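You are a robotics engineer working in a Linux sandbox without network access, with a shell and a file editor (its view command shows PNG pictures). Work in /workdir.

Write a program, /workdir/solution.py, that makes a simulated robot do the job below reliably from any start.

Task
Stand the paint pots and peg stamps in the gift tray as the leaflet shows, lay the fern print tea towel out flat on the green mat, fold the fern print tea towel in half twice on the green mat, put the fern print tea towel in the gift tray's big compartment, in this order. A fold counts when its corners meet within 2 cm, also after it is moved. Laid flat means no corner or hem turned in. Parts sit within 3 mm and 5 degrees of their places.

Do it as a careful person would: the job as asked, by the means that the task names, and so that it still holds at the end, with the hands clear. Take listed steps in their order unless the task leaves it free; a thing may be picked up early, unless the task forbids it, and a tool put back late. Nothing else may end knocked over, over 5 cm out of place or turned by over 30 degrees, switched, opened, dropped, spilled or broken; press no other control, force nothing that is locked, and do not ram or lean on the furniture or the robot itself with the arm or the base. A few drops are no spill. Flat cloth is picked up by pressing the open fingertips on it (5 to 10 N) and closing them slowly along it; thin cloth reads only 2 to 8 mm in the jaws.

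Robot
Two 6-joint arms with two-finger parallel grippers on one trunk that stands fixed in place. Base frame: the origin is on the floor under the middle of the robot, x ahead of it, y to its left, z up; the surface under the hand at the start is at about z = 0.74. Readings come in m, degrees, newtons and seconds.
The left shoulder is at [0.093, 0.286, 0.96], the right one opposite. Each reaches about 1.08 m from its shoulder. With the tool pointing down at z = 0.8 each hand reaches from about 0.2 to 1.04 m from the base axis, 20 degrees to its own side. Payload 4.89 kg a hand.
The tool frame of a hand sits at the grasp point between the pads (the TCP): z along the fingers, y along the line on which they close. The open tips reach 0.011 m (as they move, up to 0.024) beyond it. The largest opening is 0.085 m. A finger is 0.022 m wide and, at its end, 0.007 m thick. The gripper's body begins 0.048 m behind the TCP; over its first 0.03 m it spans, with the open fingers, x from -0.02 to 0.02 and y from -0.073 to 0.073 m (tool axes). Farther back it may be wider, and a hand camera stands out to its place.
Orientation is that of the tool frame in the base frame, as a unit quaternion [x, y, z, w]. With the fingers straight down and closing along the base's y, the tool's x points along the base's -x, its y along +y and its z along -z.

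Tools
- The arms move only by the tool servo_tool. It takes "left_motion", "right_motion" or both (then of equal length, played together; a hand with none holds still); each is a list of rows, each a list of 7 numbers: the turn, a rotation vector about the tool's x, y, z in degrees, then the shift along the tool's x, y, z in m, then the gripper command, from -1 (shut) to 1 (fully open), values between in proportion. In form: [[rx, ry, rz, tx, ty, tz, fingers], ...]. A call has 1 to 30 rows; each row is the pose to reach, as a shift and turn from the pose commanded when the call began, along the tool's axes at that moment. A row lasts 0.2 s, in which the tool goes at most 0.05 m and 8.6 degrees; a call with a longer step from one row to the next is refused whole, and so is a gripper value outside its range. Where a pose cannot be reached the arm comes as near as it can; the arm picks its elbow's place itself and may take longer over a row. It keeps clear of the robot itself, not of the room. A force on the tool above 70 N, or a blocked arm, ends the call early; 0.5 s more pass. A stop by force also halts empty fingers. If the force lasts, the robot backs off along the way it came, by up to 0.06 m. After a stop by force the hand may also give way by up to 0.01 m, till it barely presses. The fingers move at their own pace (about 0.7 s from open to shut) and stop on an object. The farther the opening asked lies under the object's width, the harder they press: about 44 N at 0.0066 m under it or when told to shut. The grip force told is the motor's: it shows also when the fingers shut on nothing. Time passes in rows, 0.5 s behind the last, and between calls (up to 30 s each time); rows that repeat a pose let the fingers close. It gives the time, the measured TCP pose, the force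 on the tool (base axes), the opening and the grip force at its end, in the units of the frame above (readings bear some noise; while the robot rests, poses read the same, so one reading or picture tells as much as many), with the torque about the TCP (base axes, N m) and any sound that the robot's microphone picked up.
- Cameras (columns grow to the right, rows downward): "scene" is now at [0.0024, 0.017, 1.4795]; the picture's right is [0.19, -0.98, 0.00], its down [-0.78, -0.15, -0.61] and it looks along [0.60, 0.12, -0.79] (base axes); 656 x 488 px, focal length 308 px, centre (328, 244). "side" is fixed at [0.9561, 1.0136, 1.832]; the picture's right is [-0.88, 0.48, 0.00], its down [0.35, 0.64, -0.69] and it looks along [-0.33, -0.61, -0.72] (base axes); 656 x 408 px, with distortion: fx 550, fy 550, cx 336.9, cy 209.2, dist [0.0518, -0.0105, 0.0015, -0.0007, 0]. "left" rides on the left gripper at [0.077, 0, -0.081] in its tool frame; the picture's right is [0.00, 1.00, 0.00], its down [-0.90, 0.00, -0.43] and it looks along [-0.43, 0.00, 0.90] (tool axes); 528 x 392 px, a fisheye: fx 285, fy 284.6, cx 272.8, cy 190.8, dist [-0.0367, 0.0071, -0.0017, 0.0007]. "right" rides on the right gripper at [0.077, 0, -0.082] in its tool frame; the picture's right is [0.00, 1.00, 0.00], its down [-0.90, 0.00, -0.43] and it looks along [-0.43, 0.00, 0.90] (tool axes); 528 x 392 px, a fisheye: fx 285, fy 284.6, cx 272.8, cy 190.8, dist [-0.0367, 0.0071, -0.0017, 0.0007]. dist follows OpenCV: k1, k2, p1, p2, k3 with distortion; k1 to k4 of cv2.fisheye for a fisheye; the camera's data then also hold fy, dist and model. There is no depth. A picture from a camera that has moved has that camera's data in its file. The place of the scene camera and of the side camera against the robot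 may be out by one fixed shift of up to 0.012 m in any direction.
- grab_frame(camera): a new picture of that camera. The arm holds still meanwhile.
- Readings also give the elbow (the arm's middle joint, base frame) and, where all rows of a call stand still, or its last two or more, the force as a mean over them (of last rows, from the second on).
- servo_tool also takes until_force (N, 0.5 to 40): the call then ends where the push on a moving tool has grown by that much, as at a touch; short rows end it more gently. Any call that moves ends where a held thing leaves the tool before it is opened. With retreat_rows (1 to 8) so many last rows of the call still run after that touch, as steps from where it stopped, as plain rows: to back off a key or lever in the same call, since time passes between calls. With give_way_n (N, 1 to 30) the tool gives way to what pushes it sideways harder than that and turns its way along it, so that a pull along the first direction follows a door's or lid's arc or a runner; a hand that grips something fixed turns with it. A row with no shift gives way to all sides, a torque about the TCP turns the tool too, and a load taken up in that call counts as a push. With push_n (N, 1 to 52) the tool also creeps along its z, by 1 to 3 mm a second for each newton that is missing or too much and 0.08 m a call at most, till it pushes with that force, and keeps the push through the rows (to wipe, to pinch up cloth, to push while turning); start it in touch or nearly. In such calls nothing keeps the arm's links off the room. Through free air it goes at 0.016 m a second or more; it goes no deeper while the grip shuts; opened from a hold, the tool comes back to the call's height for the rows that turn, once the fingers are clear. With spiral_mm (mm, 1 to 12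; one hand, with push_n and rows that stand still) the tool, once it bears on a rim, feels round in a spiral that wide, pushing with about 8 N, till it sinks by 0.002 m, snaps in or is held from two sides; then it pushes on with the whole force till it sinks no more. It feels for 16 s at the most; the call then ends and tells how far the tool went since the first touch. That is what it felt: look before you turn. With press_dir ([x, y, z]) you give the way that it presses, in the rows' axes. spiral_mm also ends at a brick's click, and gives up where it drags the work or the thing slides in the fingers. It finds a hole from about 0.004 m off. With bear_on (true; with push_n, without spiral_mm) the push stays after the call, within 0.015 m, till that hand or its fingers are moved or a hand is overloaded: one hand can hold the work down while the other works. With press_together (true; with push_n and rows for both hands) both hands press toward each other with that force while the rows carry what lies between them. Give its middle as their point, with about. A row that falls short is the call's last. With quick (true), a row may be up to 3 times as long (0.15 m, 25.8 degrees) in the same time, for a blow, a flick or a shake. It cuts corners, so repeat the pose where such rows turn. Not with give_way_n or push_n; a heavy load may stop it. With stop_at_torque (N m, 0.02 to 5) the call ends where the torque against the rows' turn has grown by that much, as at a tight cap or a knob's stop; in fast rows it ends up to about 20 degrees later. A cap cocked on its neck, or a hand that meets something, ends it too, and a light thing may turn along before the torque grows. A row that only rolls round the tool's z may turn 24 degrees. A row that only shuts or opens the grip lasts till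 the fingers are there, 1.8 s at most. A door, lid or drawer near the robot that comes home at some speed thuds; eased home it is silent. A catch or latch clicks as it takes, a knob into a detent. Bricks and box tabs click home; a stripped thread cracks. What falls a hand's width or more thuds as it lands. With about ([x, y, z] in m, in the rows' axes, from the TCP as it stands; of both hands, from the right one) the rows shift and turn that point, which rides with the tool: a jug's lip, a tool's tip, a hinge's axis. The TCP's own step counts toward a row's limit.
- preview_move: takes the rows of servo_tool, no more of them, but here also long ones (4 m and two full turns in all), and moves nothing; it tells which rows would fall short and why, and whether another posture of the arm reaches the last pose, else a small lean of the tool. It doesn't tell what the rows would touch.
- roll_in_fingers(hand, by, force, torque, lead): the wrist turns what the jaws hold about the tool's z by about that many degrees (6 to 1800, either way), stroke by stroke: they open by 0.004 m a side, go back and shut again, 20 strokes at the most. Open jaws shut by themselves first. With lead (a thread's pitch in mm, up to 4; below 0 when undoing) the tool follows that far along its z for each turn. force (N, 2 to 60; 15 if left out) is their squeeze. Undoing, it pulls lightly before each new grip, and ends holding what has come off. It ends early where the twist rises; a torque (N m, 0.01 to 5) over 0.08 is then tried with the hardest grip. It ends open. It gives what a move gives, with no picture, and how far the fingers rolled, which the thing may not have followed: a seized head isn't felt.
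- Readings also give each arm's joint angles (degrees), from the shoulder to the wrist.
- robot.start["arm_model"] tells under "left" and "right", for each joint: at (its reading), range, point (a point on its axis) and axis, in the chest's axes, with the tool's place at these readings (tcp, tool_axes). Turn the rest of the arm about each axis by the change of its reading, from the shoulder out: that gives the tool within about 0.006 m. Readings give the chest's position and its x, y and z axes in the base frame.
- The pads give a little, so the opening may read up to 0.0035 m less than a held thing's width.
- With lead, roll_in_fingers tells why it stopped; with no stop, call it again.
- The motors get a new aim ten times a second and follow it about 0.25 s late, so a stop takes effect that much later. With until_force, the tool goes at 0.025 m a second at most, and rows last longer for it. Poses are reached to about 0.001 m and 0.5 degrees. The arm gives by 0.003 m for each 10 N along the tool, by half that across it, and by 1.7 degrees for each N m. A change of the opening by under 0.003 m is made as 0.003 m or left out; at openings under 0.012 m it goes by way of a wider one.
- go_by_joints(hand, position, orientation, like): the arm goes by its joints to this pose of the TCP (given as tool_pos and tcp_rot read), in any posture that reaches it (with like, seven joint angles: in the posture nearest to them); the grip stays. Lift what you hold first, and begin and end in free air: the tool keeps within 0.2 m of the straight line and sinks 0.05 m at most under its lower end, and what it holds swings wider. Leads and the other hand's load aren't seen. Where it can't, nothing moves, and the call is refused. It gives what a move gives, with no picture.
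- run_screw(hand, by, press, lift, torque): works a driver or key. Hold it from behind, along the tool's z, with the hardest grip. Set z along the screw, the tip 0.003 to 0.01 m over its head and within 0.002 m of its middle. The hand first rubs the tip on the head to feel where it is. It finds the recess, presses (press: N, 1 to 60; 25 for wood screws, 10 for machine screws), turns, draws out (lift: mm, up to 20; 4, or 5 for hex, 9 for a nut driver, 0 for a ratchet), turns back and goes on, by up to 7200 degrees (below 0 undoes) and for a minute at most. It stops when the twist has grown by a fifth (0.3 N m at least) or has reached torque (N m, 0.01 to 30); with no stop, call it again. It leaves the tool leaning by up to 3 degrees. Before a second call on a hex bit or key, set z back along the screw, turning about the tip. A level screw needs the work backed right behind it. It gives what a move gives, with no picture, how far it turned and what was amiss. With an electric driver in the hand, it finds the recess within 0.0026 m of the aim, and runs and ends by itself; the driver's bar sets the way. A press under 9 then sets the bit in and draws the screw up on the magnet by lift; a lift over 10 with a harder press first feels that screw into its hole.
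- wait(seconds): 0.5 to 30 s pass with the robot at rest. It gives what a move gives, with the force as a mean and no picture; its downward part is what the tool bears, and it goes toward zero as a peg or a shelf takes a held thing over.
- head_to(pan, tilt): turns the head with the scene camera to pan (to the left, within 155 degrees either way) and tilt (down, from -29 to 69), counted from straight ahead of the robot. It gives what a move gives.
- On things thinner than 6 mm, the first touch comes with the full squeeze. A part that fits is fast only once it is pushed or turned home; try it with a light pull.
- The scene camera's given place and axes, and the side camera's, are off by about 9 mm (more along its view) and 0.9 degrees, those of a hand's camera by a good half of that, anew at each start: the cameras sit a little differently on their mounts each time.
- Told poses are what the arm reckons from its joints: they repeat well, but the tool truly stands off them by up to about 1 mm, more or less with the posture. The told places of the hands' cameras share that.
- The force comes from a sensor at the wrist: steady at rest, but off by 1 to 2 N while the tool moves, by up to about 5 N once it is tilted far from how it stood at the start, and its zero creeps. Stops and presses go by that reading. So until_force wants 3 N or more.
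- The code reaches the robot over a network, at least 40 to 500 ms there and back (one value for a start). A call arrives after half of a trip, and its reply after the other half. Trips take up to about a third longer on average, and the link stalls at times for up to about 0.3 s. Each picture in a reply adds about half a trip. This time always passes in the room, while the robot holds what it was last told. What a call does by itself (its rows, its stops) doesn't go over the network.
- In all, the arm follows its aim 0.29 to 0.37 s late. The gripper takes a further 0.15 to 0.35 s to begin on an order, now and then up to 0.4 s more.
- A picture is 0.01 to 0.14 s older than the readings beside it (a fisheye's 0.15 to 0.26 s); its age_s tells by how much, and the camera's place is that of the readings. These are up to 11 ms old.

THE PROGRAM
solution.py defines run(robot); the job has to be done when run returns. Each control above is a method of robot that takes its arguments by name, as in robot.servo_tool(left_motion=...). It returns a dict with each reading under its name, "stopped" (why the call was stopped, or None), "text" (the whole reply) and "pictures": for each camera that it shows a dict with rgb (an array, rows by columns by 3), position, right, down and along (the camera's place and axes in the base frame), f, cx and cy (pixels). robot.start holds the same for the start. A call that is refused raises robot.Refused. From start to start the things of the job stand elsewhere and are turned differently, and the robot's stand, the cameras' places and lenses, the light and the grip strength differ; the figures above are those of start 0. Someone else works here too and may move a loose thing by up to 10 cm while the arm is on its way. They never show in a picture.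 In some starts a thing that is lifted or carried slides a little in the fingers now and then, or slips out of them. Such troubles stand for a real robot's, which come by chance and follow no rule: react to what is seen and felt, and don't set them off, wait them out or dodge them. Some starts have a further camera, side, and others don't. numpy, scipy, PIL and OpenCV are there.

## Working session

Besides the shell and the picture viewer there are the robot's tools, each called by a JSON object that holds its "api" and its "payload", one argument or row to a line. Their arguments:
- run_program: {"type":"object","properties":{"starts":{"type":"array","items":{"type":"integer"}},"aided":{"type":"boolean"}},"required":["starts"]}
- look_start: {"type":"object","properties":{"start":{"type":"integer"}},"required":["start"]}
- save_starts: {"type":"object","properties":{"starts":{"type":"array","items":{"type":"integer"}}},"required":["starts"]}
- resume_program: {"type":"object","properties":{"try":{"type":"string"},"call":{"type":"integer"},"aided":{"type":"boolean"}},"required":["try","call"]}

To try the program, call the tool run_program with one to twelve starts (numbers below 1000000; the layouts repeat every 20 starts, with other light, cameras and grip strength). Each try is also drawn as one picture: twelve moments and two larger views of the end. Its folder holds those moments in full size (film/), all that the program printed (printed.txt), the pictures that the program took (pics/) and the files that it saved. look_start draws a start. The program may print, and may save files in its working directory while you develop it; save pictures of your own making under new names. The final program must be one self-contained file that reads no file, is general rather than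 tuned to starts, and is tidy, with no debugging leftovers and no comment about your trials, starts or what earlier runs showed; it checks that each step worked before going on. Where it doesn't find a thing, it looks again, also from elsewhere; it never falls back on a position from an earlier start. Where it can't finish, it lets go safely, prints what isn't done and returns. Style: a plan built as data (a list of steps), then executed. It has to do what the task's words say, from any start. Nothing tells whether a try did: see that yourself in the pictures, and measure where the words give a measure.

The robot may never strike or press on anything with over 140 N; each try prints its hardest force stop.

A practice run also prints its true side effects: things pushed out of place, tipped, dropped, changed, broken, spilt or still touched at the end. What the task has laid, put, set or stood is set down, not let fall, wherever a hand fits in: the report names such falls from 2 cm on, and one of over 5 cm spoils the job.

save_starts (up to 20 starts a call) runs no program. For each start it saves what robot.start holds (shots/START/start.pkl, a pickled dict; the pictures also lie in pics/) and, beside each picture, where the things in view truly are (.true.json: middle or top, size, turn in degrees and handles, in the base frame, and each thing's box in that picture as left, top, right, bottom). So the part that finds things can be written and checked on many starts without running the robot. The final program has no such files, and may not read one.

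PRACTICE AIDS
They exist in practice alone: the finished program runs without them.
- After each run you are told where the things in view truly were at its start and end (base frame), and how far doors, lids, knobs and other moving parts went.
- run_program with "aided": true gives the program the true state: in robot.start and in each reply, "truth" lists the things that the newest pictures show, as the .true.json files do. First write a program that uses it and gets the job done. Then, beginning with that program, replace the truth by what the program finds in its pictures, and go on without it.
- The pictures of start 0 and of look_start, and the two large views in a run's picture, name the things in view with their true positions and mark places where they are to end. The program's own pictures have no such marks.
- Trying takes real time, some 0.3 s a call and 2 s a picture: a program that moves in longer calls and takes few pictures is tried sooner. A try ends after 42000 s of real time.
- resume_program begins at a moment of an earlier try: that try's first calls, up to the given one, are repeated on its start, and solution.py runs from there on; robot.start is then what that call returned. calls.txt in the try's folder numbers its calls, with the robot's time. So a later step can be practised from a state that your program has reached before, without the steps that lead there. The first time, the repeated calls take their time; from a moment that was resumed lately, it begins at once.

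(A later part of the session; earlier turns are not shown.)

```bash
cd /workdir; cat src/f_tray.py src/g_bench.py; cat src/h_pack.py
```

```text
# ---------------------------------------------------------------- finding the tray

INSERT_TOP = TABLE + 0.02
TRAY_FLOOR = TABLE + 0.006
TRAY_RIM = TABLE + 0.028
TRAY_HALF = np.array([0.13, 0.16])
COMPARTMENT = np.array([0.0, -0.06])
PLAY = 0.001  # by how much a hole's radius exceeds its part's

# the leaflet's plan: each part's hole in the tray's axes, seen from above with the insert at the top
HOLES = {
    "teal pot": (-0.09, 0.124), "yellow pot": (-0.03, 0.124), "pink pot": (0.03, 0.124), "blue pot": (0.09, 0.124),
    "green stamp": (-0.06, 0.064), "red stamp": (0.0, 0.064), "black stamp": (0.06, 0.064)}


class Tray(Mat):
    """The gift tray; its own y axis points from the big compartment to the insert."""

    def __init__(self, centre, yaw):
        super().__init__(centre, yaw, TRAY_HALF, TRAY_RIM)

    def hole(self, name):
        return self.point(HOLES[name])


def sight_tray(pictures, around):
    """The tray, roughly, from the pattern of its brown insert, or None."""
    chart = Chart(around, 0.42, 0.004)
    brown, seen = 0.0, 0.0
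    for picture in pictures:
        red, green, blue = np.moveaxis(chart.view(picture, smooth(picture), INSERT_TOP), -1, 0)
        clear = chart.view(picture, picture.clear.astype(np.float32), INSERT_TOP)
        brown = brown + clear * np.clip((red / (green + 1) - 1.18) / 0.14, 0, 1) * (blue < green) * (red < 1.8 * green)
        seen = seen + clear
    brown = np.where(seen > 0.5, brown / np.maximum(seen, 0.5), 0.3).astype(np.float32)
    patch = Chart([0, 0], 0.17, chart.cell)
    best, found = 0.45, None
    for yaw in range(0, 360, 4):
        local = Tray([0, 0], yaw).local(patch.points)
        inside = (np.abs(local) < [0.125, 0.06]).all(-1)
        solid = inside.copy()
        for name, hole in HOLES.items():
            solid &= np.linalg.norm(local + [0, 0.095] - hole, axis=-1) > PARTS[name][0][0]
        plain = (np.abs(local - [0, -0.02]) < [0.133, 0.088]).all(-1) & ~solid
        pattern = (solid / solid.sum() - 0.5 * (plain & inside) / (plain & inside).sum()
                   - 0.5 * (plain & ~inside) / (plain & ~inside).sum())
        _, score, _, corner = cv2.minMaxLoc(cv2.matchTemplate(brown, pattern.astype(np.float32), cv2.TM_CCORR))
        if score > best:
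            best, found = score, Tray(chart.point(corner) + 0.17 - Tray([0, 0], yaw).point([0, 0.095]), yaw)
    return found


def fit_tray(tray, picture, empty):
    """The tray fitted to the rims of the empty holes, and for each one in view the share of its rim that fits."""
    image = np.ascontiguousarray(smooth(picture, 0.6)[..., 1])
    spokes = np.array([direction(a) for a in range(0, 360, 6)])
    clear = picture.clear.astype(np.float32)
    empty = [n for n in empty if picture.sample(clear, picture.project(at(tray.hole(n) + 0.015 * spokes, INSERT_TOP))).mean() > 0.8]
    shares = {}
    for reach in (7, 4, 2, 2):
        rows, gaps, names = [], [], []
        for name in empty:
            centre, radius = tray.hole(name), PARTS[name][0][0] + PLAY
            rim = at(centre + radius * spokes, INSERT_TOP)
            beyond = np.linalg.norm(picture.on_plane(picture.project(rim), TRAY_FLOOR) - centre, axis=1) - radius
            floor = at(centre + (radius - 0.0003) * spokes, TRAY_FLOOR + 0.0005)
            for points, keep, sign in ((rim, beyond < -0.001, -1), (floor, beyond > 0.001, -1), (rim, beyond > 0.003, 1)):
                keep = keep & (picture.sample(clear, picture.project(points)) > 0.99)
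                if keep.any() and (sign < 0 or reach < 4):
                    pixels, _, rise = find_edges(picture, sign * image, points[keep], at(spokes[keep], 0.0), reach)
                    offset = picture.on_plane(pixels, points[0, 2]) - points[keep, :2]
                    good = rise > 4 + 0.06 * picture.sample(image, pixels)
                    gaps.append((offset * spokes[keep]).sum(1)[good] * 1000)
                    rows.append(np.c_[spokes[keep], spokes[keep] @ left_of(centre - tray.centre), np.full(keep.sum(), sign * 0.001)][good] * 1000)
                    names += [name if sign < 0 else ""] * good.sum()
        if len(names) < 20:
            return tray, {}
        rows, gaps = np.concatenate(rows), np.concatenate(gaps)
        weights = np.ones(len(gaps))
        for _ in range(10):
            change = np.linalg.solve(rows.T * weights @ rows + np.diag([1e3, 1e3, 2e3, 10]), rows.T * weights @ gaps)
            weights = 1 / (1 + ((gaps - rows @ change) / (0.12 * reach)) ** 2)
        tray = Tray(tray.centre + change[:2], tray.yaw + np.degrees(change[2]))
        fits = np.abs(gaps - rows @ change) < 0.6
        shares = {name: float((fits & (np.array(names) == name)).sum() / len(spokes)) for name in empty}
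    return tray, shares


# ---------------------------------------------------------------- getting one's bearings

SIDE = {"left": 1, "right": -1}
OTHER = {"left": "right", "right": "left"}
CRUISE = TABLE + 0.15  # a height of the TCP that clears everything on the table


class Bench:
    """The robot at its table, and what it knows of the things on it."""

    def __init__(self, robot):
        self.rig = Rig(robot)
        self.mat = self.tray = None
        self.loose = {}
        self.packed = []

    def get_bearings(self):
        """Finds the mat, calibrates the hand cameras on its edges and finds the tray."""
        rig, views, mat = self.rig, {h: [] for h in HANDS}, None
        for ahead, aside in ((0.6, 0.33), (0.75, 0.22), (0.5, 0.22)):
            rig.move(rest=1, **{h: ([ahead, SIDE[h] * aside, 1.1], tool(0, -15), WIDE) for h in HANDS})
            for hand in HANDS:
                views[hand].append(rig.picture(hand))
            mat = sight_mat(views["left"] + views["right"])
            if mat is not None and mat.half.min() > 0.16:
                break
        if mat is None:
            raise Trouble("the green mat isn't to be seen")
        for back, aside, height, yaw, pitch in ((0.06, 0.2, 0.24, 0, -15), (0.1, 0.22, 0.17, 80, -10), (0.1, 0.22, 0.17, -80, -10)):
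            rig.move(rest=1, **{h: (at(mat.point([-back, SIDE[h] * aside]), TABLE + height), tool(SIDE[h] * yaw, pitch))
                                for h in HANDS})
            for hand in HANDS:
                views[hand].append(rig.picture(hand))
        for hand in HANDS:
            rig.balance[hand] = white_balance(views[hand], mat)
            for picture in views[hand]:
                picture.balance = rig.balance[hand]
        self.mat, rig.mount, misfit = calibrate(views, mat)
        if misfit > 1.0:
            raise Trouble("the hand cameras don't agree on the mat's edges")
        self.tray = sight_tray(views["left"], self.mat.point([0, 0.4]))

    def parking(self, hand):
        return at(self.mat.point([-0.1, SIDE[hand] * 0.42]), TABLE + 0.24), tool(0, -10)

    def park(self, hand):
        place = self.rig.aim[hand][0]
        if distance(place, self.parking(hand)[0]) > 0.01 and self.rig.go(hand, (at(place, max(place[2], CRUISE)),), self.parking(hand)):
            self.rig.go(hand, self.parking(hand))

    def make_way(self, hand, spot):
        """Parks the other hand if it is near where this one is going."""
        if SIDE[hand] * (spot[1] - self.rig.aim[OTHER[hand]][0][1]) < 0.4:
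            self.park(OTHER[hand])

    def travel(self, hand, place, axes, opening=None):
        """Takes a hand up, across and down to a pose."""
        self.make_way(hand, place)
        start, legs = self.rig.aim[hand][0], []
        if distance(start[:2], place[:2]) > 0.04:
            legs += [(at(start, CRUISE),)] * int(start[2] < CRUISE - 0.002)
            legs += [(at(place, CRUISE), axes, opening)] * int(place[2] < CRUISE - 0.002)
        return self.rig.go(hand, *legs, (place, axes, opening), rest=1)

    def look(self, hand, spot, height=0.26, yaw=0.0):
        """A picture from above a spot on the table, or from as near to it as the hand gets."""
        axes = tool(yaw, -12)
        place = at(np.asarray(spot, float) + 0.05 * direction(yaw), TABLE + height)
        for _ in range(12):
            if self.rig.room(hand, place, axes) > 4:
                break
            place = place + at(0.03 * unit(self.parking(hand)[0][:2] - place[:2]), 0.0)
        self.travel(hand, place, axes, WIDE)
        return self.rig.picture(hand)

    def let_go(self):
        """Sets down whatever the hands hold, opens them and lifts them clear."""
        rig = self.rig
        for hand in HANDS:
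            if rig.width(hand) > rig.opening[hand] + 0.001 and rig.opening[hand] < 0.04:
                rig.go(hand, (at(rig.aim[hand][0], TABLE + 0.03),), step=0.005, until_force=5)
            if rig.opening[hand] < 0.05:
                rig.grip(hand, 0.052)
            rig.rise(hand, CRUISE)


# ---------------------------------------------------------------- standing the parts in the tray

BITE = 0.02  # how far the fingertips reach down a standing part
LEANS = (-50.0, 40.0)  # the tool's pitch before and after it turns a part over by a right angle
SKIM = 0.012  # how far a carried part clears what is under it
SWEEP = (("right", (0.02, -0.4), (0.04, -0.27)), ("right", (0.04, -0.1), (0.02, 0.04)),
         ("left", (0.04, 0.12), (0.02, 0.26)), ("left", (0.04, 0.4), (0.02, 0.54)),
         ("right", (-0.1, -0.5), (0.1, -0.52)), ("right", (-0.1, -0.2), (0.12, -0.18)))


def cheapest_path(chart, cost, start, goal):
    """The cheapest way over a chart, as a smooth line of closely spaced points."""
    cells = np.arange(cost.size).reshape(cost.shape)
    pairs = [(cells[:, :-1], cells[:, 1:], 1.0), (cells[:-1], cells[1:], 1.0),
             (cells[:-1, :-1], cells[1:, 1:], 1.414), (cells[:-1, 1:], cells[1:, :-1], 1.414)]
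    first, second = (np.concatenate([pair[k].ravel() for pair in pairs]) for k in (0, 1))
    lengths = np.concatenate([np.full(pair[0].size, pair[2]) for pair in pairs])
    graph = coo_matrix((lengths * (cost.flat[first] + cost.flat[second]), (first, second)), (cost.size,) * 2)
    following = csgraph.dijkstra(graph, False, chart.lookup(cells, goal), return_predecessors=True)[1]
    path = [chart.lookup(cells, start)]
    while following[path[-1]] >= 0:
        path.append(following[path[-1]])
    points = np.r_[[start] * 6, chart.points.reshape(-1, 2)[path[1:-1]], [goal] * 6]
    return ndimage.gaussian_filter1d(points, 1.3, axis=0, mode="nearest")


class Packer:
    """Gets the parts upright, hands them from the right hand to the left by way of the mat, and seats them."""

    def __init__(self, bench):
        self.bench, self.rig = bench, bench.rig
        self.chart = self.covered = self.relay = None

    def levels(self, spot):
        """The (height, depth in a hole) that a part may rest at, at a spot; none off the table."""
        mat, tray = self.bench.mat, self.bench.tray
        ahead, aside = mat.local(spot)
        if not -0.23 < ahead < 0.26 or abs(aside) > 0.7:
            return []
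        if (np.abs(tray.local(spot)) < tray.half).all():
            on_insert = tray.local(spot)[1] > 0.03
            return [(INSERT_TOP, 0.0), (TRAY_FLOOR, INSERT_TOP - TRAY_FLOOR)] if on_insert else [(TRAY_FLOOR, 0.0)]
        return [(TABLE, 0.0)] + [(TABLE + BOARD, 0.0)] * int(aside < 0.01 - mat.half[1])

    def notice(self, pictures):
        """Notes the loose parts that the pictures show, and gives their names."""
        bench, seen = self.bench, []
        for name in PARTS:
            if name not in bench.packed:
                taken = [bench.loose[n].centre[:2] for n in seen] + [bench.tray.hole(n) for n in bench.packed]
                part = sight_part(name, pictures, lambda spot: self.levels(spot) * all(distance(spot, t) > 0.024 for t in taken),
                                  bench.loose.get(name))
                if part is not None:
                    bench.loose[name] = part
                    seen.append(name)
        return seen

    def search(self, name):
        """Looks the table over, beginning where the part was last known."""
        bench = self.bench
        last = bench.loose.pop(name, None)
        sweep = list(SWEEP)
        if last is not None:
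            sweep.sort(key=lambda view: distance(bench.mat.point(np.mean(view[1:], axis=0)), last.centre[:2]))
        for hand, *spots in sweep:
            if name in self.notice([bench.look(hand, bench.mat.point(spot)) for spot in spots]):
                return
        raise Trouble(f"the {name} isn't to be seen")

    def find_tray(self):
        bench, pictures = self.bench, []
        for spot in ((0.0, 0.42), (0.06, 0.52), (-0.08, 0.36)):
            pictures.append(bench.look("left", bench.mat.point(spot), 0.34))
            bench.tray = sight_tray(pictures, bench.mat.point([0, 0.4]))
            if bench.tray is not None:
                return
        raise Trouble("the tray isn't to be seen")

    def obstacles(self, but):
        """(middle, radius) of the other parts."""
        bench = self.bench
        circles = [(p.centre[:2], p.radius + 0.009 * p.lying) for n, p in bench.loose.items() if n != but]
        return circles + [(bench.tray.hole(n), PARTS[n][0][0]) for n in bench.packed if n != but]

    def finger_room(self, name, spot, yaw):
        """The least gap between the other parts and the fingers, opened round this part."""
        inner = PARTS[name][0][0] + 0.009
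        gaps = [0.012]
        for middle, radius in self.obstacles(name):
            along, across = np.abs((middle - spot) @ turn("z", yaw)[:2, :2])
            gaps.append(np.hypot(max(along - 0.011, 0), max(across - inner - 0.013, inner - across, 0)) - radius)
        return min(gaps)

    def best_yaw(self, hand, name, spots, yaws):
        """The yaw with most room for fingers and arm at all the spots, or None where the hand can't get there."""
        def merit(yaw):
            room = min(self.rig.room(hand, at(s, z), tool(yaw)) for s in spots for z in (TABLE + 0.03, CRUISE))
            return min(self.finger_room(name, s, yaw) for s in spots) - 2e-5 * abs(yaw) - (room < 4)

        yaw = max(yaws, key=merit)
        return yaw if merit(yaw) > -0.5 else None

    def grasp_yaw(self, hand, part):
        if part.lying:
            yaws = [y for y in (wrap(heading(part.axis)), wrap(heading(-part.axis))) if abs(y) < 120]
        else:
            yaws = range(-90, 91, 10)
        return self.best_yaw(hand, part.name, [part.centre[:2]], yaws)

    def hover(self, hand, name):
        """Brings the hand over the part and measures it from there; None if it isn't as it was."""
        bench, rig = self.bench, self.rig
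        for _ in range(4):
            known = bench.loose[name]
            yaw = self.grasp_yaw(hand, known)
            if yaw is None:
                return None
            bench.travel(hand, at(known.centre, known.centre[2] + known.rise + 0.055), tool(yaw), 2 * known.radius + 0.018)
            picture = rig.picture(hand)
            if name not in self.notice([picture]):
                self.search(name)
                return None
            part = bench.loose[name]
            if part.lying != known.lying:
                return None
            turned = abs(wrap(heading(part.axis) - yaw, 180)) if part.lying else 0
            if distance(part.centre, known.centre) < 0.014 and turned < 15 and (
                    self.finger_room(name, part.centre[:2], yaw) > 0.002 or self.grasp_yaw(hand, part) == yaw):
                return top_end(part, picture), yaw
        return None

    def take(self, hand, part, place, axes):
        """Comes in along the fingers, grips the part and checks that it is held."""
        rig = self.rig
        back = np.clip((rig.aim[hand][0][2] - place[2]) / -axes[2, 2], 0.04, 0.08)
        if rig.go(hand, (place - back * axes[:, 2], axes), (place,), step=0.02, rest=1):
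            raise Trouble(f"the way to the {part.name} is blocked")
        rig.grip(hand, 2 * part.radius - 0.006)
        if abs(rig.width(hand) - 2 * part.radius + 0.001) > 0.0035:
            raise Trouble(f"the fingers missed the {part.name}")

    def heights(self, name):
        """Per cell of the chart, how high a carried part has to be to clear what is there."""
        bench, points = self.bench, self.chart.points
        heights = np.where(bench.mat.local(points)[..., 1] < 0.04 - bench.mat.half[1], BOARD, 0.0)
        heights[(np.abs(bench.tray.local(points)) < bench.tray.half + 0.04).all(-1)] = TRAY_RIM - TABLE
        for middle, radius in self.obstacles(name):
            heights[np.linalg.norm(points - middle, axis=-1) < radius + 0.036] = BOARD + POT[1]
        heights[ndimage.distance_transform_edt(~self.covered) * self.chart.cell < 0.03] = 0.075
        return heights

    def carry(self, hand, part, goal, axes, foot):
        """Carries the part low round what is in the way; foot is the TCP's height with the part on the table."""
        rig, (start, start_axes) = self.rig, self.rig.aim[hand]
        heights = self.heights(part.name)
        brink = np.maximum(np.abs(self.bench.mat.local(self.chart.points)[..., 0]) - 0.13, 0)
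        path = cheapest_path(self.chart, 1 + 100 * heights + 1500 * brink ** 2, start[:2], goal)
        levels = ndimage.maximum_filter1d(self.chart.lookup(heights, path), 5)
        steps = np.r_[0, np.cumsum(np.linalg.norm(np.diff(path, axis=0), axis=1))]
        levels = (levels - 1.2 * np.abs(steps[:, None] - steps)).max(1) + foot + SKIM
        picks = np.searchsorted(steps, np.linspace(0, steps[-1], 2 + int(steps[-1] / 0.025))[1:-1]).tolist() + [-1]
        poses = [(at(path[k], levels[k]), between(start_axes, axes, (n + 1) / len(picks))) for n, k in enumerate(picks)]
        self.bench.make_way(hand, goal)
        self.still_held(hand, part, rig.go(hand, (at(start, max(levels[0], start[2] + SKIM)),), *poses, rest=1))

    def still_held(self, hand, part, stopped):
        """Checks the hold after a move, and notes where to look for the part."""
        self.bench.loose[part.name] = Part(part.name, at(self.rig.pose(hand)[0], TABLE + part.height / 2))
        if stopped or self.rig.width(hand) < 2 * part.radius - 0.003:
            raise Trouble(f"the {part.name} didn't get there")

    def lower(self, hand, z, force=4.0):
        """Lowers the hand gently till what it holds touches, at most to z; tells whether it touched."""
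        return bool(self.rig.go(hand, (at(self.rig.aim[hand][0], z),), step=0.0025, until_force=force))

    def release(self, hand, part):
        rig = self.rig
        rig.grip(hand, 2 * part.radius + 0.016)
        place, axes = rig.aim[hand]
        rig.go(hand, (place - 0.05 * axes[:, 2],), step=0.025)

    def survey(self, name):
        """Maps what the towel covers, and keeps a bare spot on the mat where the hands pass parts on."""
        bench = self.bench
        chart = self.chart = Chart(bench.mat.centre, np.array([0.25, 0.75]), 0.008)
        local = bench.mat.local(chart.points)
        on_mat = (np.abs(local) < bench.mat.half - 0.01).all(-1)
        picture = bench.look("left", bench.mat.point([0.05, 0.04]), 0.34)
        seen = chart.view(picture, picture.clear.astype(np.float32), TABLE) > 0.99
        covered = on_mat & seen & ~is_mat(chart.view(picture, smooth(picture, 1.5), TABLE))
        self.covered = closed(largest(opened(covered, 1)), 3)
        room = ndimage.distance_transform_edt(~self.covered & (seen | ~on_mat)) * chart.cell
        for middle, radius in self.obstacles(name):
            room = np.minimum(room, np.linalg.norm(chart.points - middle, axis=-1) - radius)
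        if self.relay is not None and chart.lookup(room, self.relay) > 0.07:
            return
        merit = np.minimum(room, 0.11) - 0.15 * np.linalg.norm(local - [-0.08, 0.12], axis=-1)
        merit[(np.abs(local) > bench.mat.half - [0.08, 0.11]).any(-1)] = -1
        for index in np.argsort(-merit.ravel())[:1000:5]:
            self.relay = chart.points.reshape(-1, 2)[index]
            if all(self.rig.room(h, at(self.relay, CRUISE), tool()) > 12 for h in HANDS):
                return
        raise Trouble("there is no free spot on the mat")

    def righting_yaw(self):
        """The way a part has to lie at the relay spot for the left hand to turn it over."""
        def merit(yaw):
            poses = [(at(self.relay, z), tool(yaw, pitch)) for pitch in LEANS for z in (TABLE + 0.03, TABLE + 0.1)]
            return min([22] + [self.rig.room("left", place - 0.06 * axes[:, 2], axes) for place, axes in poses]) - 0.1 * yaw

        return max((0, 15, 30, 45, 60), key=merit)

    def pick_up(self, hand, part, yaw):
        """Takes a part from above; gives the TCP's height with the part's underside on the table."""
        foot = TABLE + tip_reach(2 * part.radius) + (0.0115 if part.lying else part.height - BITE)
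        yaw += wrap(heading(part.axis) - yaw, 180) * part.lying
        self.take(hand, part, at(part.centre, foot + part.centre[2] - part.rise - TABLE), tool(yaw))
        return foot

    def pass_on(self, hand, part, yaw):
        """Moves a part to the relay spot; a lying one is laid ready to be turned over."""
        foot = self.pick_up(hand, part, yaw)
        yaw = self.righting_yaw() if part.lying else yaw
        self.carry(hand, part, self.relay, tool(yaw), foot)
        self.lower(hand, foot - 0.006)
        self.release(hand, part)
        self.bench.loose[part.name] = Part(part.name, at(self.relay, TABLE + part.rise), at(direction(yaw), 0.0) if part.lying else UP)

    def turn_over(self, part):
        """Takes a part aslant and turns it by a right angle: a lying one upright, an upturned one on its side."""
        rig, yaw = self.rig, self.righting_yaw()
        yaw += wrap(heading(part.axis) - yaw, 180) * part.lying
        first, last = (tool(yaw, pitch) for pitch in LEANS[::-1 if part.axis[:2] @ direction(yaw) < -0.5 else 1])
        turning = last @ first.T
        toward_hand = -unit(at(first[:, 2], 0.0))
        offset = 0.011 * toward_hand + 0.008 * UP if part.lying else 0.008 * toward_hand + 0.011 * UP
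        after = Part(part.name, at(part.centre, TABLE), turning @ part.axis)
        place = after.centre + after.rise * UP + turning @ offset
        rig.go("left", (part.centre + offset - 0.075 * first[:, 2] + 0.02 * UP, first))
        self.take("left", part, part.centre + offset, first)
        stopped = rig.go("left", (part.centre + offset + 0.022 * UP,), (place + 0.016 * UP, last), rest=1)
        self.still_held("left", part, stopped)
        self.lower("left", place[2] - 0.006)
        self.release("left", part)
        rig.rise("left", TABLE + 0.11)
        self.bench.loose[part.name] = after.shifted([0, 0, after.rise, 0])

    def sight_hole(self, part, yaw, foot):
        """Carries the part to just beside its hole, and measures the hole from there."""
        bench, rig, name = self.bench, self.rig, part.name
        for _ in range(4):
            self.carry("left", part, bench.tray.hole(name) + 0.038 * direction(yaw), tool(yaw), foot)
            tray, shares = fit_tray(bench.tray, rig.picture("left"), [n for n in HOLES if n not in bench.packed])
            if shares.get(name, 0) > 0.35 and np.median(list(shares.values())) > 0.2:
                moved, bench.tray = distance(tray.hole(name), bench.tray.hole(name)), tray
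                if moved < 0.008:
                    return tray.hole(name)
            else:
                self.still_held("left", part, bench.travel("left", at(bench.tray.centre + [0.08, 0], TABLE + 0.24), tool()))
                bench.tray = sight_tray([rig.picture("left")], bench.tray.centre) or bench.tray
        raise Trouble(f"the {name}'s hole isn't to be seen")

    def insert(self, part, yaw):
        """Takes a standing part with the left hand and seats it in its hole; tells whether it sits there."""
        bench, rig, name = self.bench, self.rig, part.name
        foot = self.pick_up("left", part, yaw)
        yaw = self.best_yaw("left", name, [bench.tray.hole(name)], [yaw] + list(range(-90, 91, 15))) or 0
        hole = self.sight_hole(part, yaw, foot)
        seat = foot + TRAY_FLOOR - TABLE
        stopped = rig.go("left", (at(hole, rig.aim["left"][0][2]),), (at(hole, seat + 0.026),), step=0.02, rest=1)
        self.still_held("left", part, stopped)
        self.lower("left", seat - 0.005)
        if rig.pose("left")[0][2] > seat + 0.006:
            rig.go("left", (None,), rest=2, push_n=10, spiral_mm=4)
        self.release("left", part)
        bench.loose[name] = self.seated(name)
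        rig.go("left", (at(hole + 0.015 * direction(yaw), TRAY_FLOOR + part.height + 0.06),), rest=1)
        return self.is_seated(name, rig.picture("left"))

    def seated(self, name):
        return Part(name, at(self.bench.tray.hole(name), TRAY_FLOOR + PARTS[name][0][1] / 2), UP, INSERT_TOP - TRAY_FLOOR)

    def is_seated(self, name, picture):
        part, share = fit_edges(self.seated(name), [picture])
        score, area = cover(part, picture, colour_votes(picture, name))
        return share > 0.45 and score > 0.1 * area and distance(part.centre, self.seated(name).centre) < 0.003

    def advance(self, name):
        """Does the next thing that the part needs; tells whether it is in its hole now."""
        bench = self.bench
        if name not in bench.loose:
            self.search(name)
        known = bench.loose[name]
        hand = "left" if bench.mat.local(known.centre)[1] > -0.1 and self.grasp_yaw("left", known) is not None else "right"
        sight = self.hover(hand, name)
        if sight is None:
            return False
        part, yaw = sight
        upright = part.axis[2] > 0.5
        if upright and part.sunk and distance(part.centre[:2], bench.tray.hole(name)) < 0.004:
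            return True
        if hand == "left" and upright and not (np.abs(bench.tray.local(part.centre)) < bench.tray.half).all():
            return self.insert(part, yaw)
        askew = part.lying and abs(wrap(heading(part.axis) - self.righting_yaw(), 180)) > 15
        if hand == "left" and distance(part.centre[:2], self.relay) < 0.03 and not askew:
            self.turn_over(part)
        else:
            self.pass_on(hand, part, yaw)
        return False

    def pack(self, name):
        """Stands one part in its hole."""
        bench = self.bench
        if bench.tray is None:
            self.find_tray()
        self.survey(name)
        for _ in range(20):
            try:
                if self.advance(name):
                    bench.packed.append(name)
                    del bench.loose[name]
                    return
            except Trouble as trouble:
                print(f"{trouble}; looking again")
                bench.let_go()
                self.survey(name)
                self.search(name)
        raise Trouble(f"the {name} isn't in its hole")
```

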